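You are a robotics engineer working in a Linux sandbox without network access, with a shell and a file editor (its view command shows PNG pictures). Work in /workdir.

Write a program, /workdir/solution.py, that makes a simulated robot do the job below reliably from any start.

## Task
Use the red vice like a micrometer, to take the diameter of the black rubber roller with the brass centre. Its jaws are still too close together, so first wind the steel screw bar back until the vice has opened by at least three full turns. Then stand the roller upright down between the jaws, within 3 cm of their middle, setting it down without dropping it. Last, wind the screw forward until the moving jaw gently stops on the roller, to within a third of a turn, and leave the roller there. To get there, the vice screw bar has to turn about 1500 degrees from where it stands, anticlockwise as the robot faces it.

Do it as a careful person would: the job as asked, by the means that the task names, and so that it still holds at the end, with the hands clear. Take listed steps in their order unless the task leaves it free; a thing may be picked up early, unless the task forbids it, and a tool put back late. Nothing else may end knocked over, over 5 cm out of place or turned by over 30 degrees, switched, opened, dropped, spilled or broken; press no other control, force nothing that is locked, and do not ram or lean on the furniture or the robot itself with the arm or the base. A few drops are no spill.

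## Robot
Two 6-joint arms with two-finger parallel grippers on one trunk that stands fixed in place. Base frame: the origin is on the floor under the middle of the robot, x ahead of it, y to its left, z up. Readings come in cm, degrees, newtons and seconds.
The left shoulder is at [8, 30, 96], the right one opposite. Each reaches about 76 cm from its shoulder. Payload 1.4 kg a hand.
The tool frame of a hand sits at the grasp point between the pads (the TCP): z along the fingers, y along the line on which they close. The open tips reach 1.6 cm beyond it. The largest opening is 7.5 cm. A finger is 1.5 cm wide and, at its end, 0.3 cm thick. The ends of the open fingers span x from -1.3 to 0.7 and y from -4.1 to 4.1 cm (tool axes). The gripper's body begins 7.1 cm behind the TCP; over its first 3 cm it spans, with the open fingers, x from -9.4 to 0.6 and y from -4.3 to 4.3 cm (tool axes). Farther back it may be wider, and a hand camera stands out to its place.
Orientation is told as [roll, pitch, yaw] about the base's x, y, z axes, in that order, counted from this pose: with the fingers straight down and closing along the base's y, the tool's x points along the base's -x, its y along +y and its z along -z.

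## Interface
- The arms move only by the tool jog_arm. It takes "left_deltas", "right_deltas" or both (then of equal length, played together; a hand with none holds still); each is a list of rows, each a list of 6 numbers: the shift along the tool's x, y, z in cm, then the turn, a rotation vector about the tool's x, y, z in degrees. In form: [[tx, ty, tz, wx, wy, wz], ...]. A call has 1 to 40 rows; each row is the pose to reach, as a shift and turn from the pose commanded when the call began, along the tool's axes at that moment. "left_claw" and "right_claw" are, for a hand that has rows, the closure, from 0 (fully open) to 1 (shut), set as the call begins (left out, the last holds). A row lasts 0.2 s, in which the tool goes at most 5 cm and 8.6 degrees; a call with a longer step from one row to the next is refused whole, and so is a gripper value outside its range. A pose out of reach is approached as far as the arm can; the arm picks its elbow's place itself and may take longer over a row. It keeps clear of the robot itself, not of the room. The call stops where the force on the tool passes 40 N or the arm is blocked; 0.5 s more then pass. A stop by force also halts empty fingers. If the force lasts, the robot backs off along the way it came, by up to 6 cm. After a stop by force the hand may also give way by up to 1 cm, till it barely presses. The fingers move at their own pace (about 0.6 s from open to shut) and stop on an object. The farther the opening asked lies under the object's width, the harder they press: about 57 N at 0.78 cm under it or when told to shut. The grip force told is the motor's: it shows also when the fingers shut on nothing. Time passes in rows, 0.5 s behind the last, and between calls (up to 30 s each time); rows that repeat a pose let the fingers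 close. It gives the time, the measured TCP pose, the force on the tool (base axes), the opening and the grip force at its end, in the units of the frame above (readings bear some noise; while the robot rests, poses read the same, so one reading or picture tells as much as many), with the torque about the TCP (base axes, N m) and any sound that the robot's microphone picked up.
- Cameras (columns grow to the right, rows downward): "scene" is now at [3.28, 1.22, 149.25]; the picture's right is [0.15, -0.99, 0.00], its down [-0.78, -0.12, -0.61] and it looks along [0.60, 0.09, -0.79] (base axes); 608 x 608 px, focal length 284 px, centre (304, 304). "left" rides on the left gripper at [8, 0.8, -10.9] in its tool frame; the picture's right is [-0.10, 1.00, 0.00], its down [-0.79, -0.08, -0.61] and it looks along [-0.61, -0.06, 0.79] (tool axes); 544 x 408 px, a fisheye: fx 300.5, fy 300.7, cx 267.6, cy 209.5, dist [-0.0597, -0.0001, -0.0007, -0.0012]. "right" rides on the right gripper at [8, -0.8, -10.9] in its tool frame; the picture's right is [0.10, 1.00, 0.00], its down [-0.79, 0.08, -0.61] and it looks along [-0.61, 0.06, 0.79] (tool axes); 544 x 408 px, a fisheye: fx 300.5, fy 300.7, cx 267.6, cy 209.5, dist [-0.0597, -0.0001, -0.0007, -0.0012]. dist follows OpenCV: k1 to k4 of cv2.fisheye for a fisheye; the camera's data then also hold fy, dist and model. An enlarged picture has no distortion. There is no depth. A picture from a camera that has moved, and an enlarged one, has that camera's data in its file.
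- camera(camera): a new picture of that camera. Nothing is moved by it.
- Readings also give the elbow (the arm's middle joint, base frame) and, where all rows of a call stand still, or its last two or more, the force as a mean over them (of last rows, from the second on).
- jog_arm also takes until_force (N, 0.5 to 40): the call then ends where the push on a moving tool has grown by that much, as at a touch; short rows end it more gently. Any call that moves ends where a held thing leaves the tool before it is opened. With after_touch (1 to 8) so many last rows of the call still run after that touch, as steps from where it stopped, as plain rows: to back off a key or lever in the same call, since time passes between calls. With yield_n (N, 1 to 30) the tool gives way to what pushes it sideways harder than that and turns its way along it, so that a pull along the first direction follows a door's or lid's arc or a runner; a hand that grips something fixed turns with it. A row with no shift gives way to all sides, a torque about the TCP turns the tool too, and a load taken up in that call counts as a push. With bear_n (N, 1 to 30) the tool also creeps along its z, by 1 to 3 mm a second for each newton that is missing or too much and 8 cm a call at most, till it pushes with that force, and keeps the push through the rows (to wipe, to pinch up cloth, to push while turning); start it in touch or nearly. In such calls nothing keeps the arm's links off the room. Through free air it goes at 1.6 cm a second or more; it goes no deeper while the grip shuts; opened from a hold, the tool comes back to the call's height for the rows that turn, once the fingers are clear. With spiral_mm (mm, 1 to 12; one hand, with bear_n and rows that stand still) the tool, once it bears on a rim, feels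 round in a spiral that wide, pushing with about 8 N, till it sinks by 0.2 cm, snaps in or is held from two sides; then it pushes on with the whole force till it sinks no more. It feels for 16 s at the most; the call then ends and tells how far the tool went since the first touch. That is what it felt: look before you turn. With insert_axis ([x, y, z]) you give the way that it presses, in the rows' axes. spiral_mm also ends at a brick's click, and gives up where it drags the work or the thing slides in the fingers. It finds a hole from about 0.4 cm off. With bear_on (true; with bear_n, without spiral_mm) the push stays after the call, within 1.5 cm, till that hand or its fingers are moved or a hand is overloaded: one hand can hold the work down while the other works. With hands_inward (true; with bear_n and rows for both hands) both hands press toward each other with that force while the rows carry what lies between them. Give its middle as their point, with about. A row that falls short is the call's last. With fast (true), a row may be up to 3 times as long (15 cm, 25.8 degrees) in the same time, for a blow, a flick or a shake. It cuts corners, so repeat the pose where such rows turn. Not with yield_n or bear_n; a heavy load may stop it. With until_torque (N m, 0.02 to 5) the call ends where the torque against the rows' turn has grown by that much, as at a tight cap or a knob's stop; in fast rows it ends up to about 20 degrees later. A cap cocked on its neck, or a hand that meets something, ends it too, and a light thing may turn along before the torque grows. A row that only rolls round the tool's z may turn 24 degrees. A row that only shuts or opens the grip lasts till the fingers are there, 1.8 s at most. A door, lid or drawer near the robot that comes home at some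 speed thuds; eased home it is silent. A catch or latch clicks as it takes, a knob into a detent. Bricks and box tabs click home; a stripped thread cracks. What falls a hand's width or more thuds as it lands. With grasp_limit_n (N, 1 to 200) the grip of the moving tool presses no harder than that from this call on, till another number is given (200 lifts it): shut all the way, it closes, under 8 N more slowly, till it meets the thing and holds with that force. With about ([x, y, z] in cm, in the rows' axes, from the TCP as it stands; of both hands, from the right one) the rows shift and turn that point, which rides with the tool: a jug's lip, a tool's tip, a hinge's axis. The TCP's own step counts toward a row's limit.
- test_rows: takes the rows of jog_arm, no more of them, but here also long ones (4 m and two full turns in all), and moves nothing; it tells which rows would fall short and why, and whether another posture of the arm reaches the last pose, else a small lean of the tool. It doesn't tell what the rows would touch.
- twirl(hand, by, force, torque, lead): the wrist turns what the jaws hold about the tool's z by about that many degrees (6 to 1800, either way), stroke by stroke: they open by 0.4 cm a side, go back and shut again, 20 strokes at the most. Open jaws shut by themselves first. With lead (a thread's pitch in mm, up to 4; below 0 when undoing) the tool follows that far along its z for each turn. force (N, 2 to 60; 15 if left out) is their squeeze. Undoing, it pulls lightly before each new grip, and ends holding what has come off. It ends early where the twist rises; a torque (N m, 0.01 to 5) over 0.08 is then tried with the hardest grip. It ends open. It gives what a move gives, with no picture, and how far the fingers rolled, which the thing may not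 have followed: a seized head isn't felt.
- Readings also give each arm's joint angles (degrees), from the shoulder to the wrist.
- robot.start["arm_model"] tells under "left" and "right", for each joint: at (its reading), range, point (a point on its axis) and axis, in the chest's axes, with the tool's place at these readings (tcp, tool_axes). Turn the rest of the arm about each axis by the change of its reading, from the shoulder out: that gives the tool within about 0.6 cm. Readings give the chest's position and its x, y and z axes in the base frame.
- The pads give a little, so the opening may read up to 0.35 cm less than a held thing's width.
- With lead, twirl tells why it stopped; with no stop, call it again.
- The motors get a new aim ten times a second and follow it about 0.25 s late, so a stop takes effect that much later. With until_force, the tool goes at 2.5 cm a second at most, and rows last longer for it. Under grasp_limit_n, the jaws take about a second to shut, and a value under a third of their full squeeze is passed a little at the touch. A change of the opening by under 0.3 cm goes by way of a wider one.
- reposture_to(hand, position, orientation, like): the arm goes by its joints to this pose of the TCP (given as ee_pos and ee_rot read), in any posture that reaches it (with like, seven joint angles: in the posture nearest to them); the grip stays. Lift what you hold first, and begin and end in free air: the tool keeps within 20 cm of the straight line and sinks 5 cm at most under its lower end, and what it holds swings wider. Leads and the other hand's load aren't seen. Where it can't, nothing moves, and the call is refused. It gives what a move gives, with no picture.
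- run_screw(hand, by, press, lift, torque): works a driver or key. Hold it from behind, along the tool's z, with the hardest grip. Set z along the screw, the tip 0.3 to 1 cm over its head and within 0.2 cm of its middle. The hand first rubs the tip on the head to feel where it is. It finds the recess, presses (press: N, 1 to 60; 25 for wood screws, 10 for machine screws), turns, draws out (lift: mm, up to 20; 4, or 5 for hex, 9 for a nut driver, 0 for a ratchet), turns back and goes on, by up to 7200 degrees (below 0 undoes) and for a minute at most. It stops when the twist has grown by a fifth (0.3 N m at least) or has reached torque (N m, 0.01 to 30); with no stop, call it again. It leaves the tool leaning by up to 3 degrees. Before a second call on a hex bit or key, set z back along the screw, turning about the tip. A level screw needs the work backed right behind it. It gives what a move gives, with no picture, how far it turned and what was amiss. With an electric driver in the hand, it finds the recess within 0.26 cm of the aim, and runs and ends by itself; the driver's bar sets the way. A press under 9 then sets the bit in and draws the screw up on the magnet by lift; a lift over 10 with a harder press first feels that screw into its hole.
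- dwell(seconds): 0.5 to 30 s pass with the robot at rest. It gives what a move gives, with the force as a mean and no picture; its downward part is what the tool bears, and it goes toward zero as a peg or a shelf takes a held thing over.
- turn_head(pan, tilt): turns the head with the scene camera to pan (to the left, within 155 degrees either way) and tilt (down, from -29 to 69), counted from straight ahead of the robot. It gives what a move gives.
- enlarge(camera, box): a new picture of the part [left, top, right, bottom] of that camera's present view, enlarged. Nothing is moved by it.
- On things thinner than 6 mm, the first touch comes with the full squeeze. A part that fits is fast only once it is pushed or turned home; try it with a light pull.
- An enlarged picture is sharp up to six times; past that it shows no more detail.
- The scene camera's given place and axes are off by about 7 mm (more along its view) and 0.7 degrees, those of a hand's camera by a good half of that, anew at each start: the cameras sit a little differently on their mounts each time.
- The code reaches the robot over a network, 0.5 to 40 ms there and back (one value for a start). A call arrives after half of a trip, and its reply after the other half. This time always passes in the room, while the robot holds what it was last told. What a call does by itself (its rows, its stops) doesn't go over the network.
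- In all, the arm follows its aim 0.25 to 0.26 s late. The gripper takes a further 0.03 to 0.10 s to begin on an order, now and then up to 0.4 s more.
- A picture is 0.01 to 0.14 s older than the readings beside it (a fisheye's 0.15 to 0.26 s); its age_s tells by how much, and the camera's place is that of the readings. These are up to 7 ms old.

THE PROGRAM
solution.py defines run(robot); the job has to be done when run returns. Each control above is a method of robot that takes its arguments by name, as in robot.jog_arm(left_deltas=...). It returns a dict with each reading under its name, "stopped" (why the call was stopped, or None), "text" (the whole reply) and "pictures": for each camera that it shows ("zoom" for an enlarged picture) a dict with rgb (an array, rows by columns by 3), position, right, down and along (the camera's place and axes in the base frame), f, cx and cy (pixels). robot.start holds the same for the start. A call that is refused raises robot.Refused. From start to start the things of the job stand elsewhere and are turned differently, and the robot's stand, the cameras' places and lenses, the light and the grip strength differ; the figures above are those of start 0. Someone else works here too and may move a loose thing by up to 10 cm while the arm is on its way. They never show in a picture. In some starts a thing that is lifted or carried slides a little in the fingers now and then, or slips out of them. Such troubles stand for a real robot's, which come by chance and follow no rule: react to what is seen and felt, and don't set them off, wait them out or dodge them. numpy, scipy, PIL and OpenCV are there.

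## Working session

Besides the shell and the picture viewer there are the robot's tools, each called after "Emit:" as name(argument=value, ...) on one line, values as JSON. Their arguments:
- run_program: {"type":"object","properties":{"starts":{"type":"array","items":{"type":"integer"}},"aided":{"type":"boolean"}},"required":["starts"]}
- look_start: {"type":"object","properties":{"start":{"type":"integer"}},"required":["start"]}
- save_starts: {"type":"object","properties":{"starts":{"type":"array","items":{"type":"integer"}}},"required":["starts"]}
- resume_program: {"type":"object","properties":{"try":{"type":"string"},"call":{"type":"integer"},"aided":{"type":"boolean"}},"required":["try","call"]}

Start 0 reads:
t: 0.0
left_ee_pos: [39.78, 29.8, 88.5]
left_ee_rot: [-0.4, -0.2, -0.5]
left_contact_force: [-0.4, 0.1, -0.5]
left_torque: [-0.02, 0.0, -0.01]
left_gripper_width: 7.49
left_finger_force: 0.1
left_joint angles: [0.2, 26.8, 0.0, 93.2, 59.9, 89.6, -0.3]
left_elbow: [20.0, 29.92, 119.58]
right_ee_pos: [39.74, -30.21, 88.44]
right_ee_rot: [-0.4, 0.0, 0.2]
right_contact_force: [-0.3, -0.1, 0.4]
right_torque: [-0.04, 0.0, -0.03]
right_gripper_width: 7.51
right_finger_force: 0.1
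right_joint angles: [-0.1, 26.8, 0.0, 93.3, 59.9, 90.4, -0.3]
right_elbow: [19.65, -29.72, 119.61]
chest position: [-0.01, 0.0, 95.99]
chest axes: [[1.0, 0.0, 0.0], [0.0, 1.0, 0.0], [0.0, 0.0, 1.0]]
head pan, tilt: [8.8, 52.4]
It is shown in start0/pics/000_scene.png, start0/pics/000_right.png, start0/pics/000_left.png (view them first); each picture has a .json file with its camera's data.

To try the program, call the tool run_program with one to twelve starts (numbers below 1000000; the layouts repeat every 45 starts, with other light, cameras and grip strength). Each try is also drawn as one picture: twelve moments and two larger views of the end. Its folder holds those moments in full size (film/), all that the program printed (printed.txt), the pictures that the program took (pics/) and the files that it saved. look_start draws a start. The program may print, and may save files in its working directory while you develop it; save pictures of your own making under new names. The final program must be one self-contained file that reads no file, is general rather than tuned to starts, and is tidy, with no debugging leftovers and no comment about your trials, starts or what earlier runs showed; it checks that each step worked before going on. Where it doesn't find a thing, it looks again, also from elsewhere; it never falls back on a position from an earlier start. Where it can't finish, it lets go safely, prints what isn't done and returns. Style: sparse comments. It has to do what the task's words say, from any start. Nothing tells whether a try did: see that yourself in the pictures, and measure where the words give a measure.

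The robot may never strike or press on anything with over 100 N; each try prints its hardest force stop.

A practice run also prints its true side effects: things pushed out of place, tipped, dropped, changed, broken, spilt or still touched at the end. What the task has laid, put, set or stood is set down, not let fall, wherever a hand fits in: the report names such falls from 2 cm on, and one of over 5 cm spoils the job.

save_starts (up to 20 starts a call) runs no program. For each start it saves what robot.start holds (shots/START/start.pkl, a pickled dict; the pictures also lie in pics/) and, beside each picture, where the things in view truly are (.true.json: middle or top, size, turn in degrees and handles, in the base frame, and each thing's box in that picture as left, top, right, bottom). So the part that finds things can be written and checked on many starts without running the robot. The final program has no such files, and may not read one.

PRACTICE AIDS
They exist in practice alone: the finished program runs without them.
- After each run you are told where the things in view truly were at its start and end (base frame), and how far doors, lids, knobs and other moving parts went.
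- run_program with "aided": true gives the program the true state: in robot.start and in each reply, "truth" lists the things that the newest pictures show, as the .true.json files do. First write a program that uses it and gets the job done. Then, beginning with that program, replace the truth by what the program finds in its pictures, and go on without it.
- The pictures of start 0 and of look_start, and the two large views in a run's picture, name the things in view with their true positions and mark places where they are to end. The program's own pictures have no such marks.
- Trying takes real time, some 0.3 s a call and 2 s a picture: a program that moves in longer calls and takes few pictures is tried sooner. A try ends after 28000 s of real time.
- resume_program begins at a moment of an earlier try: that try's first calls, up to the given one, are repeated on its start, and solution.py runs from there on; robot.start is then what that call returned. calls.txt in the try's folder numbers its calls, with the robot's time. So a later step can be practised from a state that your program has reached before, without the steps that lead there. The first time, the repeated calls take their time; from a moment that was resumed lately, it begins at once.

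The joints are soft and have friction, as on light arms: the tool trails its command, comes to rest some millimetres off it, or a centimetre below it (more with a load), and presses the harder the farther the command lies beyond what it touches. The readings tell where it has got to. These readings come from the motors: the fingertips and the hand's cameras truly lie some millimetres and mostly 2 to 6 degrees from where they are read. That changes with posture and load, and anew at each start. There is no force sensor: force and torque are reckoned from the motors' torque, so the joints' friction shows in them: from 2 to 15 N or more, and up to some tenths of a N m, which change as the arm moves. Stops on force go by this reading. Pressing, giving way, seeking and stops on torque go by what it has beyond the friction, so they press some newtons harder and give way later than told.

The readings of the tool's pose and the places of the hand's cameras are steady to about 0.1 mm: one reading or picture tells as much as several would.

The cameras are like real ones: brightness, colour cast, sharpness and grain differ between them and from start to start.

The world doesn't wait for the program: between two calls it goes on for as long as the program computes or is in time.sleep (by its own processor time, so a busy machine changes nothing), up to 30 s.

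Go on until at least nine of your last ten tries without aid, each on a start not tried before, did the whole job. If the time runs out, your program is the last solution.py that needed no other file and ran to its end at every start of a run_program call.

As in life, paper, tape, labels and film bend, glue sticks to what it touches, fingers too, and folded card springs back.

```bash
cd /workdir; ls -laR . | head -50; for f in start0/pics/*.json; do echo $f; cat $f; echo; done; nproc; free -g; python3 -c "import cv2, numpy, scipy; print(cv2.__version__, numpy.__version__, scipy.__version__)"
```

```text
.:
total 16
drwxr-xr-x  4 agent agent 4096 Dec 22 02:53 .
drwxr-xr-x 22 root  root  4096 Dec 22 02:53 ..
drwxr-xr-x  2 agent agent 4096 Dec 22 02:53 pics
drwxr-xr-x  3 agent agent 4096 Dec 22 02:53 start0

./pics:
total 8
drwxr-xr-x 2 agent agent 4096 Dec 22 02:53 .
drwxr-xr-x 4 agent agent 4096 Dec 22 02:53 ..

./start0:
total 12
drwxr-xr-x 3 agent agent 4096 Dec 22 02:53 .
drwxr-xr-x 4 agent agent 4096 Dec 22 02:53 ..
drwxr-xr-x 2 agent agent 4096 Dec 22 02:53 pics

./start0/pics:
total 1040
drwxr-xr-x 2 agent agent   4096 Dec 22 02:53 .
drwxr-xr-x 3 agent agent   4096 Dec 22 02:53 ..
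-rw-r--r-- 1 agent agent    275 Jan  1  1970 000_left.json
-rw-r--r-- 1 agent agent 271595 Jan  1  1970 000_left.png
-rw-r--r-- 1 agent agent    274 Jan  1  1970 000_right.json
-rw-r--r-- 1 agent agent 256945 Jan  1  1970 000_right.png
-rw-r--r-- 1 agent agent    194 Jan  1  1970 000_scene.json
-rw-r--r-- 1 agent agent 510218 Jan  1  1970 000_scene.png
start0/pics/000_left.json
{"position": [31.78, 30.69, 99.32], "right": [0.1053, 0.9944, -0.0073], "down": [0.786, -0.0786, 0.6131], "along": [0.6092, -0.0702, -0.7899], "f": 300.5, "cx": 267.6, "cy": 209.5, "fy": 300.7, "dist": [-0.0597, -0.0001, -0.0007, -0.0012], "model": "fisheye", "age_s": 0.187}
start0/pics/000_right.json
{"position": [31.74, -30.88, 99.44], "right": [-0.1014, 0.9948, -0.0061], "down": [0.7874, 0.084, 0.6107], "along": [0.608, 0.0572, -0.7919], "f": 300.5, "cx": 267.6, "cy": 209.5, "fy": 300.7, "dist": [-0.0597, -0.0001, -0.0007, -0.0012], "model": "fisheye", "age_s": 0.188}
start0/pics/000_scene.json
{"position": [3.28, 1.22, 149.25], "right": [0.1533, -0.9882, 0.0], "down": [-0.7824, -0.1214, -0.6108], "along": [0.6036, 0.0937, -0.7918], "f": 284.5, "cx": 304.0, "cy": 304.0, "age_s": 0.046}
2
               total        used        free      shared  buff/cache   available
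Mem:               3           0           3           0           0           3
Swap:              0           0           0
4.12.0 2.3.5 1.16.1
```

View /workdir/start0/pics/000_scene.png

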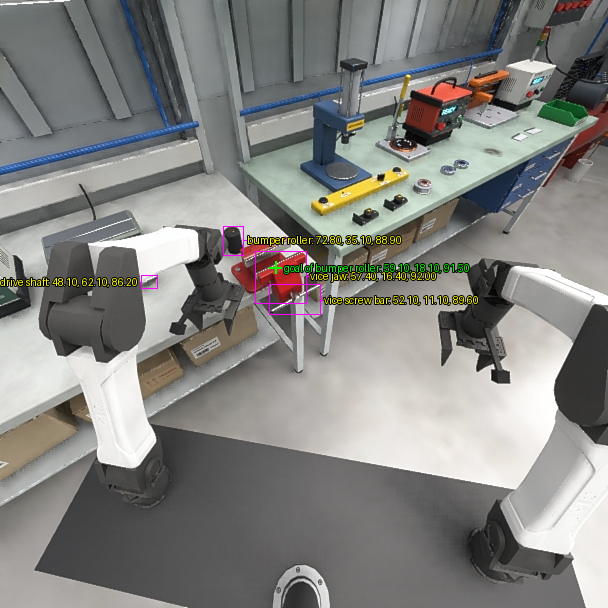

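View /workdir/start0/pics/000_right.png

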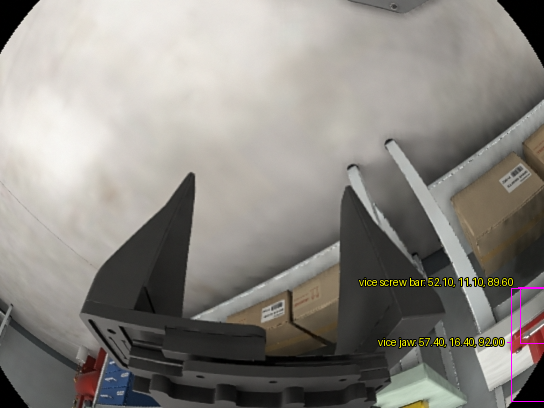

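View /workdir/start0/pics/000_left.png

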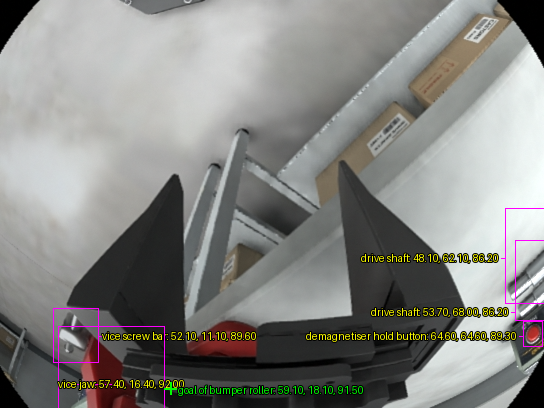

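Emit:
save_starts(starts=[0,1,2,3,4,5,6,7,8,9,10,11,12,13,14,15,16,17,18,19])

```text
shots/0: start.pkl, pics/000_scene.true.json, pics/000_right.true.json, pics/000_left.true.json
shots/1: start.pkl, pics/000_scene.true.json, pics/000_right.true.json, pics/000_left.true.json
shots/2: start.pkl, pics/000_scene.true.json, pics/000_right.true.json, pics/000_left.true.json
shots/3: start.pkl, pics/000_scene.true.json, pics/000_right.true.json, pics/000_left.true.json
shots/4: start.pkl, pics/000_scene.true.json, pics/000_right.true.json, pics/000_left.true.json
shots/5: start.pkl, pics/000_scene.true.json, pics/000_right.true.json, pics/000_left.true.json
shots/6: start.pkl, pics/000_scene.true.json, pics/000_right.true.json, pics/000_left.true.json
shots/7: start.pkl, pics/000_scene.true.json, pics/000_right.true.json, pics/000_left.true.json
shots/8: start.pkl, pics/000_scene.true.json, pics/000_right.true.json, pics/000_left.true.json
shots/9: start.pkl, pics/000_scene.true.json, pics/000_right.true.json, pics/000_left.true.json
shots/10: start.pkl, pics/000_scene.true.json, pics/000_right.true.json, pics/000_left.true.json
shots/11: start.pkl, pics/000_scene.true.json, pics/000_right.true.json, pics/000_left.true.json
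shots/12: start.pkl, pics/000_scene.true.json, pics/000_right.true.json, pics/000_left.true.json
shots/13: start.pkl, pics/000_scene.true.json, pics/000_right.true.json, pics/000_left.true.json
shots/14: start.pkl, pics/000_scene.true.json, pics/000_right.true.json, pics/000_left.true.json
shots/15: start.pkl, pics/000_scene.true.json, pics/000_right.true.json, pics/000_left.true.json
shots/16: start.pkl, pics/000_scene.true.json, pics/000_right.true.json, pics/000_left.true.json
shots/17: start.pkl, pics/000_scene.true.json, pics/000_right.true.json, pics/000_left.true.json
shots/18: start.pkl, pics/000_scene.true.json, pics/000_right.true.json, pics/000_left.true.json
shots/19: start.pkl, pics/000_scene.true.json, pics/000_right.true.json, pics/000_left.true.json
```

Emit:
look_start(start=1)

```text
t: 0.0
left_ee_pos: [39.91, 30.07, 88.55]
left_ee_rot: [-0.4, -0.5, 0.0]
left_contact_force: [0.4, 0.7, -0.1]
left_torque: [-0.01, -0.03, 0.02]
left_gripper_width: 7.5
left_finger_force: 0.0
left_joint angles: [-0.3, 26.7, 0.0, 93.1, 59.7, 89.6, -0.3]
left_elbow: [19.72, 29.92, 119.31]
right_ee_pos: [39.73, -30.0, 88.46]
right_ee_rot: [-0.3, 0.0, 0.4]
right_contact_force: [-1.2, -0.2, 0.7]
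right_torque: [-0.03, 0.0, 0.04]
right_gripper_width: 7.5
right_finger_force: 0.1
right_joint angles: [0.2, 26.8, 0.0, 93.3, 59.9, 90.3, -0.2]
right_elbow: [20.04, -29.72, 119.63]
chest position: [0.01, -0.0, 96.01]
chest axes: [[1.0, 0.0, 0.0], [0.0, 1.0, 0.0], [0.0, 0.0, 1.0]]
head pan, tilt: [6.0, 50.3]
pictures: runs/002_start1/pics/000_scene.png, runs/002_start1/pics/000_right.png, runs/002_start1/pics/000_left.png
```

Emit:
save_starts(starts=[20,21,22,23,24,25,26,27,28,29,30,31,32,33,34,35,36,37,38,39])

```text
shots/20: start.pkl, pics/000_scene.true.json, pics/000_right.true.json, pics/000_left.true.json
shots/21: start.pkl, pics/000_scene.true.json, pics/000_right.true.json, pics/000_left.true.json
shots/22: start.pkl, pics/000_scene.true.json, pics/000_right.true.json, pics/000_left.true.json
shots/23: start.pkl, pics/000_scene.true.json, pics/000_right.true.json, pics/000_left.true.json
shots/24: start.pkl, pics/000_scene.true.json, pics/000_right.true.json, pics/000_left.true.json
shots/25: start.pkl, pics/000_scene.true.json, pics/000_right.true.json, pics/000_left.true.json
shots/26: start.pkl, pics/000_scene.true.json, pics/000_right.true.json, pics/000_left.true.json
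shots/27: start.pkl, pics/000_scene.true.json, pics/000_right.true.json, pics/000_left.true.json
shots/28: start.pkl, pics/000_scene.true.json, pics/000_right.true.json, pics/000_left.true.json
shots/29: start.pkl, pics/000_scene.true.json, pics/000_right.true.json, pics/000_left.true.json
shots/30: start.pkl, pics/000_scene.true.json, pics/000_right.true.json, pics/000_left.true.json
shots/31: start.pkl, pics/000_scene.true.json, pics/000_right.true.json, pics/000_left.true.json
shots/32: start.pkl, pics/000_scene.true.json, pics/000_right.true.json, pics/000_left.true.json
shots/33: start.pkl, pics/000_scene.true.json, pics/000_right.true.json, pics/000_left.true.json
shots/34: start.pkl, pics/000_scene.true.json, pics/000_right.true.json, pics/000_left.true.json
shots/35: start.pkl, pics/000_scene.true.json, pics/000_right.true.json, pics/000_left.true.json
shots/36: start.pkl, pics/000_scene.true.json, pics/000_right.true.json, pics/000_left.true.json
shots/37: start.pkl, pics/000_scene.true.json, pics/000_right.true.json, pics/000_left.true.json
shots/38: start.pkl, pics/000_scene.true.json, pics/000_right.true.json, pics/000_left.true.json
shots/39: start.pkl, pics/000_scene.true.json, pics/000_right.true.json, pics/000_left.true.json
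```

Emit:
save_starts(starts=[40,41,42,43,44,45,46,47,48,49])

```text
shots/40: start.pkl, pics/000_scene.true.json, pics/000_right.true.json, pics/000_left.true.json
shots/41: start.pkl, pics/000_scene.true.json, pics/000_right.true.json, pics/000_left.true.json
shots/42: start.pkl, pics/000_scene.true.json, pics/000_right.true.json, pics/000_left.true.json
shots/43: start.pkl, pics/000_scene.true.json, pics/000_right.true.json, pics/000_left.true.json
shots/44: start.pkl, pics/000_scene.true.json, pics/000_right.true.json, pics/000_left.true.json
shots/45: start.pkl, pics/000_scene.true.json, pics/000_right.true.json, pics/000_left.true.json
shots/46: start.pkl, pics/000_scene.true.json, pics/000_right.true.json, pics/000_left.true.json
shots/47: start.pkl, pics/000_scene.true.json, pics/000_right.true.json, pics/000_left.true.json
shots/48: start.pkl, pics/000_scene.true.json, pics/000_right.true.json, pics/000_left.true.json
shots/49: start.pkl, pics/000_scene.true.json, pics/000_right.true.json, pics/000_left.true.json
```

```bash
cd /workdir; ls shots/0 shots/0/pics; cat shots/0/pics/000_scene.true.json; echo; python3 -c "
import pickle
d=pickle.load(open('shots/0/start.pkl','rb'))
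for k,v in d.items():
    if k=='pictures':
        for c,p in v.items(): print(c,{a:(b if a!='rgb' else b.shape) for a,b in p.items()})
    else: print(k,':',v)
"
```

```text
shots/0:
pics
start.pkl

shots/0/pics:
000_left.json
000_left.png
000_left.true.json
000_right.json
000_right.png
000_right.true.json
000_scene.json
000_scene.png
000_scene.true.json
{"time_s": 0.0, "things": [{"name": "vice screw bar", "centre": [52.1, 11.1, 89.6], "handles": [[52.0, 11.0, 89.6]], "moves": "turns", "axis": [-0.71, -0.71, 0.0], "pivot": [53.2, 12.2, 89.6], "now": 2880.0, "shut_open": [0.0, 200.0], "box": [269, 284, 320, 314]}, {"name": "bumper roller", "centre": [72.8, 35.1, 88.9], "size": [5.2, 5.2, 7.9], "yaw": 150.0, "tilt": 0, "foot_top_z": [85.0, 92.9], "box": [223, 226, 243, 255]}, {"name": "vice jaw", "centre": [57.4, 16.4, 92.0], "moves": "slides", "axis": [-0.71, -0.71, 0.0], "now": 4.8, "shut_open": [0.0, 8.0], "box": [255, 251, 306, 303]}, {"name": "drive shaft", "centre": [48.1, 62.1, 86.2], "size": [22.0, 2.4, 2.4], "yaw": -44.0, "tilt": 0, "foot_top_z": [85.0, 87.4], "box": [141, 275, 157, 288]}, {"name": "drive shaft", "centre": [53.7, 68.0, 86.2], "size": [22.0, 2.4, 2.4], "yaw": -41.0, "tilt": 0, "foot_top_z": [85.0, 87.4]}, {"name": "demagnetiser hold button", "centre": [64.6, 64.6, 89.3], "handles": [[64.3, 64.3, 89.3]], "moves": "slides", "axis": [0.71, 0.71, 0.0], "now": -0.0, "shut_open": [0.0, 0.4]}]}
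stopped : None
text : t: 0.0
left_ee_pos: [39.78, 29.8, 88.5]
left_ee_rot: [-0.4, -0.2, -0.5]
left_contact_force: [-0.4, 0.1, -0.5]
left_torque: [-0.02, 0.0, -0.01]
left_gripper_width: 7.49
left_finger_force: 0.1
left_joint angles: [0.2, 26.8, 0.0, 93.2, 59.9, 89.6, -0.3]
left_elbow: [20.0, 29.92, 119.58]
right_ee_pos: [39.74, -30.21, 88.44]
right_ee_rot: [-0.4, 0.0, 0.2]
right_contact_force: [-0.3, -0.1, 0.4]
right_torque: [-0.04, 0.0, -0.03]
right_gripper_width: 7.51
right_finger_force: 0.1
right_joint angles: [-0.1, 26.8, 0.0, 93.3, 59.9, 90.4, -0.3]
right_elbow: [19.65, -29.72, 119.61]
chest position: [-0.01, 0.0, 95.99]
chest axes: [[1.0, 0.0, 0.0], [0.0, 1.0, 0.0], [0.0, 0.0, 1.0]]
head pan, tilt: [8.8, 52.4]
t : 0.0
left_ee_pos : [39.78, 29.8, 88.5]
left_ee_rot : [-0.4, -0.2, -0.5]
left_contact_force : [-0.4, 0.1, -0.5]
left_torque : [-0.02, 0.0, -0.01]
left_gripper_width : 7.49
left_finger_force : 0.1
left_joint angles : [0.2, 26.8, 0.0, 93.2, 59.9, 89.6, -0.3]
left_elbow : [20.0, 29.92, 119.58]
right_ee_pos : [39.74, -30.21, 88.44]
right_ee_rot : [-0.4, 0.0, 0.2]
right_contact_force : [-0.3, -0.1, 0.4]
right_torque : [-0.04, 0.0, -0.03]
right_gripper_width : 7.51
right_finger_force : 0.1
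right_joint angles : [-0.1, 26.8, 0.0, 93.3, 59.9, 90.4, -0.3]
right_elbow : [19.65, -29.72, 119.61]
chest position : [-0.01, 0.0, 95.99]
chest axes : [[1.0, 0.0, 0.0], [0.0, 1.0, 0.0], [0.0, 0.0, 1.0]]
head pan, tilt : [8.8, 52.4]
scene {'position': array([  3.28,   1.22, 149.25]), 'right': array([ 0.1533, -0.9882,  0.    ]), 'down': array([-0.7824, -0.1214, -0.6108]), 'along': array([ 0.6036,  0.0937, -0.7918]), 'f': 284.5, 'cx': 304.0, 'cy': 304.0, 'age_s': 0.046, 'rgb': (608, 608, 3)}
right {'position': array([ 31.74, -30.88,  99.44]), 'right': array([-0.1014,  0.9948, -0.0061]), 'down': array([0.7874, 0.084 , 0.6107]), 'along': array([ 0.608 ,  0.0572, -0.7919]), 'f': 300.5, 'cx': 267.6, 'cy': 209.5, 'fy': 300.7, 'dist': array([-0.0597, -0.0001, -0.0007, -0.0012]), 'model': 'fisheye', 'age_s': 0.188, 'rgb': (408, 544, 3)}
left {'position': array([31.78, 30.69, 99.32]), 'right': array([ 0.1053,  0.9944, -0.0073]), 'down': array([ 0.786 , -0.0786,  0.6131]), 'along': array([ 0.6092, -0.0702, -0.7899]), 'f': 300.5, 'cx': 267.6, 'cy': 209.5, 'fy': 300.7, 'dist': array([-0.0597, -0.0001, -0.0007, -0.0012]), 'model': 'fisheye', 'age_s': 0.187, 'rgb': (408, 544, 3)}
arm_model : {'left': {'at': [0.19, 26.77, 0.0, 93.18, 59.9, 89.57, -0.31], 'range': [[-148.0, 173.0], [-88.0, 118.0], [0.0, 0.0], [2.0, 175.0], [-88.0, 88.0], [2.0, 178.0], [-118.0, 118.0]], 'point': [[6.0, 30.0, -4.09], [8.0, 29.99, 0.0], [8.0, 29.99, 0.0], [19.89, 29.95, 23.57], [44.12, 29.87, 16.54], [48.08, 29.86, 9.15], [44.14, 29.85, 5.61]], 'axis': [[0.0, 0.0, -1.0], [0.0034, 1.0, 0.0], [0.0, 0.0, 0.0], [0.0034, 1.0, 0.0], [0.0034, 1.0, 0.0], [1.0, -0.0034, 0.0026], [-0.0026, 0.0075, 1.0]], 'slides': [False, False, False, False, False, False, False], 'tcp': [39.78, 29.79, -7.5], 'tool_axes': [[-1.0, 0.0088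, -0.0026], [0.0088, 0.9999, -0.0074], [0.0026, -0.0075, -1.0]]}, 'right': {'at': [-0.13, 26.79, 0.0, 93.32, 59.86, 90.37, -0.3], 'range': [[-148.0, 173.0], [-88.0, 118.0], [0.0, 0.0], [2.0, 175.0], [-88.0, 88.0], [2.0, 178.0], [-118.0, 118.0]], 'point': [[6.0, -30.0, -4.09], [8.0, -30.0, 0.0], [8.0, -30.0, 0.0], [19.9, -30.03, 23.57], [44.1, -30.09, 16.47], [48.06, -30.1, 9.07], [44.11, -30.11, 5.54]], 'axis': [[0.0, 0.0, 1.0], [0.0023, 1.0, 0.0], [0.0, 0.0, 0.0], [0.0023, 1.0, 0.0], [0.0023, 1.0, 0.0], [-1.0, 0.0023, -0.0006], [0.0006, -0.0064, -1.0]], 'slides': [False, False, False, False, False, False, False], 'tcp': [39.72, -30.21, -7.57], 'tool_axes': [[-1.0, -0.0029, -0.0006], [-0.0029, 1.0, -0.0064], [0.0006, -0.0064, -1.0]]}}
```

View /workdir/runs/002_start1/pics/000_scene.png

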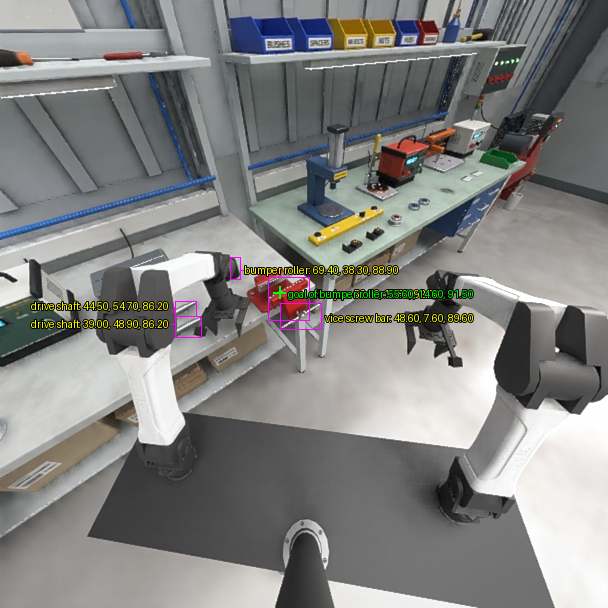

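```bash
cd /workdir; cat > tab.py <<'E'
import json,pickle,numpy as np
for s in range(50):
    T={}
    for c in ['scene','left','right']:
        for t in json.load(open(f'shots/{s}/pics/000_{c}.true.json'))['things']:
            T.setdefault(t['name'],t)
    d=pickle.load(open(f'shots/{s}/start.pkl','rb'))
    b=T.get('vice screw bar',{});r=T.get('bumper roller',{});j=T.get('vice jaw',{})
    print(s,'bar',b.get('centre'),b.get('handles'),b.get('pivot'),b.get('axis'),b.get('now'),'| jaw',j.get('centre'),j.get('now'),'| rol',r.get('centre'),r.get('size'),'| f',d['pictures']['scene']['f'],d['head pan, tilt'], d['pictures']['scene']['position'], [k for k in T if k not in('vice screw bar','bumper roller','vice jaw','drive shaft','demagnetiser hold button')])
E
python3 tab.py
```

```text
0 bar [52.1, 11.1, 89.6] [[52.0, 11.0, 89.6]] [53.2, 12.2, 89.6] [-0.71, -0.71, 0.0] 2880.0 | jaw [57.4, 16.4, 92.0] 4.8 | rol [72.8, 35.1, 88.9] [5.2, 5.2, 7.9] | f 284.5 [8.8, 52.4] [  3.28   1.22 149.25] []
1 bar [48.6, 7.6, 89.6] [[48.4, 7.4, 89.6]] [49.7, 8.7, 89.6] [-0.71, -0.71, 0.0] 2880.0 | jaw [53.9, 12.8, 92.0] 4.8 | rol [69.4, 38.3, 88.9] [5.2, 5.2, 7.9] | f 229.4 [6.0, 50.3] [  3.55   0.86 149.54] []
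2 bar [48.6, 0.5, 89.6] [[48.4, 0.4, 89.6]] [49.7, 1.6, 89.6] [-0.71, -0.71, 0.0] 2880.0 | jaw [53.9, 5.8, 92.0] 4.8 | rol [67.5, 23.3, 88.9] [5.2, 5.2, 7.9] | f 246.9 [-2.0, 39.7] [  4.55  -0.31 151.15] []
3 bar [48.6, 0.5, 89.6] [[48.4, 0.4, 89.6]] [49.7, 1.6, 89.6] [-0.71, -0.71, 0.0] 2880.0 | jaw [53.9, 5.8, 92.0] 4.8 | rol [72.7, 29.0, 88.9] [5.2, 5.2, 7.9] | f 248.7 [16.5, 55.6] [  2.7    2.16 148.82] ['runout gauge zero button']
4 bar [41.5, 14.6, 89.6] [[41.4, 14.5, 89.6]] [42.6, 15.8, 89.6] [-0.71, -0.71, 0.0] 2880.0 | jaw [46.8, 19.9, 92.0] 4.8 | rol [61.1, 38.2, 88.9] [5.2, 5.2, 7.9] | f 234.2 [16.4, 58.9] [  2.32   2.04 148.38] []
5 bar [41.5, 7.6, 89.6] [[41.4, 7.4, 89.6]] [42.6, 8.7, 89.6] [-0.71, -0.71, 0.0] 2880.0 | jaw [46.8, 12.8, 92.0] 4.8 | rol [62.2, 36.8, 88.9] [5.2, 5.2, 7.9] | f 270.2 [13.0, 56.6] [  2.69   1.69 148.67] []
6 bar [39.7, -24.0, 89.6] [[39.5, -24.0, 89.6]] [41.3, -24.0, 89.6] [-1.0, 0.0, 0.0] 2880.0 | jaw [47.2, -24.0, 92.0] 4.8 | rol [77.8, -20.3, 88.9] [5.2, 5.2, 7.9] | f 301.4 [-18.9, 44.4] [  3.68  -2.85 150.41] ['belt pulley', 'runout gauge zero button']
7 bar [52.1, 4.0, 89.6] [[52.0, 3.9, 89.6]] [53.2, 5.2, 89.6] [-0.71, -0.71, 0.0] 2880.0 | jaw [57.4, 9.3, 92.0] 4.8 | rol [68.2, 31.0, 88.9] [5.2, 5.2, 7.9] | f 287.7 [14.0, 56.8] [  2.64   1.8  148.66] []
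8 bar [48.6, 0.5, 89.6] [[48.4, 0.4, 89.6]] [49.7, 1.6, 89.6] [-0.71, -0.71, 0.0] 2880.0 | jaw [53.9, 5.8, 92.0] 4.8 | rol [68.3, 31.3, 88.9] [5.2, 5.2, 7.9] | f 267.0 [0.2, 50.9] [3.5400e+00 2.0000e-02 1.4946e+02] []
9 bar [45.0, 4.0, 89.6] [[44.9, 3.9, 89.6]] [46.2, 5.2, 89.6] [-0.71, -0.71, 0.0] 2880.0 | jaw [50.3, 9.3, 92.0] 4.8 | rol [63.2, 32.4, 88.9] [5.2, 5.2, 7.9] | f 266.9 [24.3, 41.5] [  3.61   3.71 150.87] []
10 bar [55.6, -6.6, 89.6] [[55.5, -6.7, 89.6]] [56.8, -5.4, 89.6] [-0.71, -0.71, 0.0] 2880.0 | jaw [60.9, -1.3, 92.0] 4.8 | rol [70.2, 17.5, 88.9] [5.2, 5.2, 7.9] | f 256.6 [7.9, 48.4] [  3.71   1.15 149.82] []
11 bar [45.0, 11.1, 89.6] [[44.9, 11.0, 89.6]] [46.2, 12.2, 89.6] [-0.71, -0.71, 0.0] 2880.0 | jaw [50.3, 16.4, 92.0] 4.8 | rol [66.4, 38.3, 88.9] [5.2, 5.2, 7.9] | f 309.3 [22.1, 49.5] [  3.08   3.12 149.67] []
12 bar [52.1, 4.0, 89.6] [[52.0, 3.9, 89.6]] [53.2, 5.2, 89.6] [-0.71, -0.71, 0.0] 2880.0 | jaw [57.4, 9.3, 92.0] 4.8 | rol [68.0, 30.5, 88.9] [5.2, 5.2, 7.9] | f 280.1 [3.4, 39.5] [  4.55   0.54 151.19] []
13 bar [48.6, 0.5, 89.6] [[48.4, 0.4, 89.6]] [49.7, 1.6, 89.6] [-0.71, -0.71, 0.0] 2880.0 | jaw [53.9, 5.8, 92.0] 4.8 | rol [68.0, 25.0, 88.9] [5.2, 5.2, 7.9] | f 258.0 [0.4, 52.5] [3.3600e+00 6.0000e-02 1.4923e+02] ['runout gauge zero button']
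14 bar [50.0, 0.9, 89.6] [[49.9, 1.1, 89.6]] [51.1, -0.2, 89.6] [-0.71, 0.71, 0.0] 2880.0 | jaw [55.3, -4.4, 92.0] 4.8 | rol [70.4, -16.8, 88.9] [5.2, 5.2, 7.9] | f 237.5 [-10.5, 45.3] [  3.94  -1.58 150.28] ['bushed bracket', 'pressed-in bush', 'air press left button', 'air press pressure dial']
15 bar [50.0, 0.9, 89.6] [[49.9, 1.1, 89.6]] [51.1, -0.2, 89.6] [-0.71, 0.71, 0.0] 2880.0 | jaw [55.3, -4.4, 92.0] 4.8 | rol [76.7, -21.5, 88.9] [5.2, 5.2, 7.9] | f 309.9 [-11.9, 48.2] [  3.63  -1.73 149.86] ['bushed bracket', 'pressed-in bush', 'air press left button', 'air press pressure dial']
16 bar [55.6, -6.6, 89.6] [[55.5, -6.7, 89.6]] [56.8, -5.4, 89.6] [-0.71, -0.71, 0.0] 2880.0 | jaw [60.9, -1.3, 92.0] 4.8 | rol [75.0, 23.5, 88.9] [5.2, 5.2, 7.9] | f 309.7 [-4.9, 50.0] [  3.6   -0.7  149.58] []
17 bar [39.7, -24.0, 89.6] [[39.5, -24.0, 89.6]] [41.3, -24.0, 89.6] [-1.0, 0.0, 0.0] 2880.0 | jaw [47.2, -24.0, 92.0] 4.8 | rol [77.4, -16.7, 88.9] [5.2, 5.2, 7.9] | f 252.0 [-32.4, 49.2] [  2.41  -4.45 149.7 ] ['belt pulley', 'runout gauge zero button']
18 bar [39.7, -24.0, 89.6] [[39.5, -24.0, 89.6]] [41.3, -24.0, 89.6] [-1.0, 0.0, 0.0] 2880.0 | jaw [47.2, -24.0, 92.0] 4.8 | rol [69.2, -19.7, 88.9] [5.2, 5.2, 7.9] | f 247.0 [-12.8, 58.1] [  2.53  -1.62 148.49] ['belt pulley', 'runout gauge zero button']
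19 bar [48.6, 7.6, 89.6] [[48.4, 7.4, 89.6]] [49.7, 8.7, 89.6] [-0.71, -0.71, 0.0] 2880.0 | jaw [53.9, 12.8, 92.0] 4.8 | rol [73.4, 35.9, 88.9] [5.2, 5.2, 7.9] | f 261.1 [18.9, 38.7] [  4.13   2.98 151.31] []
20 bar [45.0, 4.0, 89.6] [[44.9, 3.9, 89.6]] [46.2, 5.2, 89.6] [-0.71, -0.71, 0.0] 2880.0 | jaw [50.3, 9.3, 92.0] 4.8 | rol [67.5, 34.4, 88.9] [5.2, 5.2, 7.9] | f 275.7 [3.0, 53.0] [  3.29   0.42 149.16] []
21 bar [50.0, 0.9, 89.6] [[49.9, 1.1, 89.6]] [51.1, -0.2, 89.6] [-0.71, 0.71, 0.0] 2880.0 | jaw [55.3, -4.4, 92.0] 4.8 | rol [76.7, -19.6, 88.9] [5.2, 5.2, 7.9] | f 287.1 [6.4, 42.7] [  4.25   1.   150.68] ['bushed bracket', 'pressed-in bush', 'air press left button']
22 bar [48.6, 7.6, 89.6] [[48.4, 7.4, 89.6]] [49.7, 8.7, 89.6] [-0.71, -0.71, 0.0] 2880.0 | jaw [53.9, 12.8, 92.0] 4.8 | rol [65.6, 30.0, 88.9] [5.2, 5.2, 7.9] | f 258.9 [9.8, 48.4] [  3.67   1.42 149.83] []
23 bar [45.0, 4.0, 89.6] [[44.9, 3.9, 89.6]] [46.2, 5.2, 89.6] [-0.71, -0.71, 0.0] 2880.0 | jaw [50.3, 9.3, 92.0] 4.8 | rol [64.1, 29.0, 88.9] [5.2, 5.2, 7.9] | f 296.3 [17.2, 57.2] [  2.49   2.18 148.59] []
24 bar [39.7, -29.0, 89.6] [[39.5, -29.0, 89.6]] [41.3, -29.0, 89.6] [-1.0, 0.0, 0.0] 2880.0 | jaw [47.2, -29.0, 92.0] 4.8 | rol [70.1, -27.2, 88.9] [5.2, 5.2, 7.9] | f 240.7 [-34.1, 58.7] [  1.4   -4.06 148.41] ['belt pulley', 'bushed bracket', 'runout gauge zero button', 'pressed-in bush']
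25 bar [55.6, -6.6, 89.6] [[55.5, -6.7, 89.6]] [56.8, -5.4, 89.6] [-0.71, -0.71, 0.0] 2880.0 | jaw [60.9, -1.3, 92.0] 4.8 | rol [78.5, 25.0, 88.9] [5.2, 5.2, 7.9] | f 283.3 [-5.9, 55.8] [  2.95  -0.78 148.79] []
26 bar [48.6, 7.6, 89.6] [[48.4, 7.4, 89.6]] [49.7, 8.7, 89.6] [-0.71, -0.71, 0.0] 2880.0 | jaw [53.9, 12.8, 92.0] 4.8 | rol [72.8, 35.8, 88.9] [5.2, 5.2, 7.9] | f 248.0 [3.7, 48.8] [  3.72   0.54 149.76] []
27 bar [52.1, 4.0, 89.6] [[52.0, 3.9, 89.6]] [53.2, 5.2, 89.6] [-0.71, -0.71, 0.0] 2880.0 | jaw [57.4, 9.3, 92.0] 4.8 | rol [73.1, 34.2, 88.9] [5.2, 5.2, 7.9] | f 251.9 [20.3, 40.1] [  3.95   3.16 151.08] []
28 bar [55.6, -6.6, 89.6] [[55.5, -6.7, 89.6]] [56.8, -5.4, 89.6] [-0.71, -0.71, 0.0] 2880.0 | jaw [60.9, -1.3, 92.0] 4.8 | rol [73.3, 19.0, 88.9] [5.2, 5.2, 7.9] | f 280.8 [11.8, 41.1] [  4.25   1.85 150.94] []
29 bar [48.6, 0.5, 89.6] [[48.4, 0.4, 89.6]] [49.7, 1.6, 89.6] [-0.71, -0.71, 0.0] 2880.0 | jaw [53.9, 5.8, 92.0] 4.8 | rol [62.9, 24.5, 88.9] [5.2, 5.2, 7.9] | f 285.2 [5.5, 49.2] [  3.67   0.79 149.7 ] ['runout gauge zero button']
30 bar [39.7, -24.0, 89.6] [[39.5, -24.0, 89.6]] [41.3, -24.0, 89.6] [-1.0, 0.0, 0.0] 2880.0 | jaw [47.2, -24.0, 92.0] 4.8 | rol [71.6, -20.5, 88.9] [5.2, 5.2, 7.9] | f 234.9 [-34.5, 52.0] [  2.01  -4.54 149.31] ['belt pulley', 'runout gauge zero button']
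31 bar [45.0, 11.1, 89.6] [[44.9, 11.0, 89.6]] [46.2, 12.2, 89.6] [-0.71, -0.71, 0.0] 2880.0 | jaw [50.3, 16.4, 92.0] 4.8 | rol [64.0, 37.5, 88.9] [5.2, 5.2, 7.9] | f 264.7 [30.2, 41.1] [  3.22   4.56 150.93] []
32 bar [48.6, 7.6, 89.6] [[48.4, 7.4, 89.6]] [49.7, 8.7, 89.6] [-0.71, -0.71, 0.0] 2880.0 | jaw [53.9, 12.8, 92.0] 4.8 | rol [65.6, 35.2, 88.9] [5.2, 5.2, 7.9] | f 281.4 [21.7, 50.3] [  3.02   3.03 149.55] []
33 bar [48.6, 0.5, 89.6] [[48.4, 0.4, 89.6]] [49.7, 1.6, 89.6] [-0.71, -0.71, 0.0] 2880.0 | jaw [53.9, 5.8, 92.0] 4.8 | rol [75.2, 31.7, 88.9] [5.2, 5.2, 7.9] | f 271.5 [11.7, 53.9] [  3.05   1.58 149.05] ['runout gauge zero button']
34 bar [39.7, -29.0, 89.6] [[39.5, -29.0, 89.6]] [41.3, -29.0, 89.6] [-1.0, 0.0, 0.0] 2880.0 | jaw [47.2, -29.0, 92.0] 4.8 | rol [70.0, -24.9, 88.9] [5.2, 5.2, 7.9] | f 264.9 [-30.4, 53.0] [  2.23  -3.99 149.17] ['belt pulley', 'bushed bracket', 'runout gauge zero button', 'runout gauge power switch']
35 bar [48.6, 0.5, 89.6] [[48.4, 0.4, 89.6]] [49.7, 1.6, 89.6] [-0.71, -0.71, 0.0] 2880.0 | jaw [53.9, 5.8, 92.0] 4.8 | rol [72.6, 33.0, 88.9] [5.2, 5.2, 7.9] | f 275.2 [19.6, 46.8] [  3.44   2.87 150.05] ['runout gauge zero button']
36 bar [48.6, 0.5, 89.6] [[48.4, 0.4, 89.6]] [49.7, 1.6, 89.6] [-0.71, -0.71, 0.0] 2880.0 | jaw [53.9, 5.8, 92.0] 4.8 | rol [69.7, 32.7, 88.9] [5.2, 5.2, 7.9] | f 251.1 [1.3, 42.5] [  4.33   0.21 150.71] []
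37 bar [55.6, 7.6, 89.6] [[55.5, 7.4, 89.6]] [56.8, 8.7, 89.6] [-0.71, -0.71, 0.0] 2880.0 | jaw [60.9, 12.8, 92.0] 4.8 | rol [71.6, 33.0, 88.9] [5.2, 5.2, 7.9] | f 242.9 [18.7, 35.7] [  4.33   3.02 151.8 ] []
38 bar [55.6, -6.6, 89.6] [[55.5, -6.7, 89.6]] [56.8, -5.4, 89.6] [-0.71, -0.71, 0.0] 2880.0 | jaw [60.9, -1.3, 92.0] 4.8 | rol [69.0, 17.9, 88.9] [5.2, 5.2, 7.9] | f 238.1 [-12.1, 42.0] [  4.16  -1.89 150.78] []
39 bar [48.6, 7.6, 89.6] [[48.4, 7.4, 89.6]] [49.7, 8.7, 89.6] [-0.71, -0.71, 0.0] 2880.0 | jaw [53.9, 12.8, 92.0] 4.8 | rol [75.8, 37.2, 88.9] [5.2, 5.2, 7.9] | f 276.7 [7.3, 54.1] [  3.11   0.98 149.01] []
40 bar [39.7, -29.0, 89.6] [[39.5, -29.0, 89.6]] [41.3, -29.0, 89.6] [-1.0, 0.0, 0.0] 2880.0 | jaw [47.2, -29.0, 92.0] 4.8 | rol [69.8, -26.9, 88.9] [5.2, 5.2, 7.9] | f 292.3 [-33.9, 53.1] [  1.96  -4.4  149.16] ['belt pulley', 'runout gauge zero button', 'bushed bracket', 'pressed-in bush', 'runout gauge power switch']
41 bar [48.6, 0.5, 89.6] [[48.4, 0.4, 89.6]] [49.7, 1.6, 89.6] [-0.71, -0.71, 0.0] 2880.0 | jaw [53.9, 5.8, 92.0] 4.8 | rol [70.4, 27.4, 88.9] [5.2, 5.2, 7.9] | f 262.0 [-1.4, 52.6] [  3.35  -0.19 149.22] []
42 bar [48.6, 7.6, 89.6] [[48.4, 7.4, 89.6]] [49.7, 8.7, 89.6] [-0.71, -0.71, 0.0] 2880.0 | jaw [53.9, 12.8, 92.0] 4.8 | rol [74.5, 36.7, 88.9] [5.2, 5.2, 7.9] | f 227.6 [2.3, 52.6] [  3.33   0.32 149.21] []
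43 bar [45.0, 11.1, 89.6] [[44.9, 11.0, 89.6]] [46.2, 12.2, 89.6] [-0.71, -0.71, 0.0] 2880.0 | jaw [50.3, 16.4, 92.0] 4.8 | rol [61.7, 35.6, 88.9] [5.2, 5.2, 7.9] | f 271.9 [26.2, 58.8] [  1.88   3.18 148.4 ] []
44 bar [55.6, 0.5, 89.6] [[55.5, 0.4, 89.6]] [56.8, 1.6, 89.6] [-0.71, -0.71, 0.0] 2880.0 | jaw [60.9, 5.8, 92.0] 4.8 | rol [74.1, 24.3, 88.9] [5.2, 5.2, 7.9] | f 293.0 [10.5, 49.9] [  3.51   1.5  149.6 ] ['runout gauge zero button']
45 bar [52.1, 11.1, 89.6] [[52.0, 11.0, 89.6]] [53.2, 12.2, 89.6] [-0.71, -0.71, 0.0] 2880.0 | jaw [57.4, 16.4, 92.0] 4.8 | rol [72.8, 35.1, 88.9] [5.2, 5.2, 7.9] | f 229.1 [16.1, 48.4] [  3.46   2.32 149.82] []
46 bar [48.6, 7.6, 89.6] [[48.4, 7.4, 89.6]] [49.7, 8.7, 89.6] [-0.71, -0.71, 0.0] 2880.0 | jaw [53.9, 12.8, 92.0] 4.8 | rol [69.4, 38.3, 88.9] [5.2, 5.2, 7.9] | f 303.8 [7.8, 44.8] [  4.04   1.18 150.35] []
47 bar [48.6, 0.5, 89.6] [[48.4, 0.4, 89.6]] [49.7, 1.6, 89.6] [-0.71, -0.71, 0.0] 2880.0 | jaw [53.9, 5.8, 92.0] 4.8 | rol [67.5, 23.3, 88.9] [5.2, 5.2, 7.9] | f 286.5 [7.0, 48.4] [  3.73   1.02 149.82] ['runout gauge zero button']
48 bar [48.6, 0.5, 89.6] [[48.4, 0.4, 89.6]] [49.7, 1.6, 89.6] [-0.71, -0.71, 0.0] 2880.0 | jaw [53.9, 5.8, 92.0] 4.8 | rol [72.7, 29.0, 88.9] [5.2, 5.2, 7.9] | f 241.9 [19.0, 54.5] [  2.71   2.53 148.96] ['runout gauge zero button']
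49 bar [41.5, 14.6, 89.6] [[41.4, 14.5, 89.6]] [42.6, 15.8, 89.6] [-0.71, -0.71, 0.0] 2880.0 | jaw [46.8, 19.9, 92.0] 4.8 | rol [61.1, 38.2, 88.9] [5.2, 5.2, 7.9] | f 301.4 [19.2, 44.5] [  3.67   2.87 150.4 ] []
```

```bash
cd /workdir; mkdir -p v; python3 -c "
from PIL import Image
for k in range(2):
    W=Image.new('RGB',(4*456,3*456))
    for i in range(12):
        s=k*12+i
        W.paste(Image.open(f'shots/{s}/pics/000_scene.png').resize((456,456)),(i%4*456,i//4*456))
    W.save(f'v/sheet{k}.png')
"
```

```text
(no output)
```

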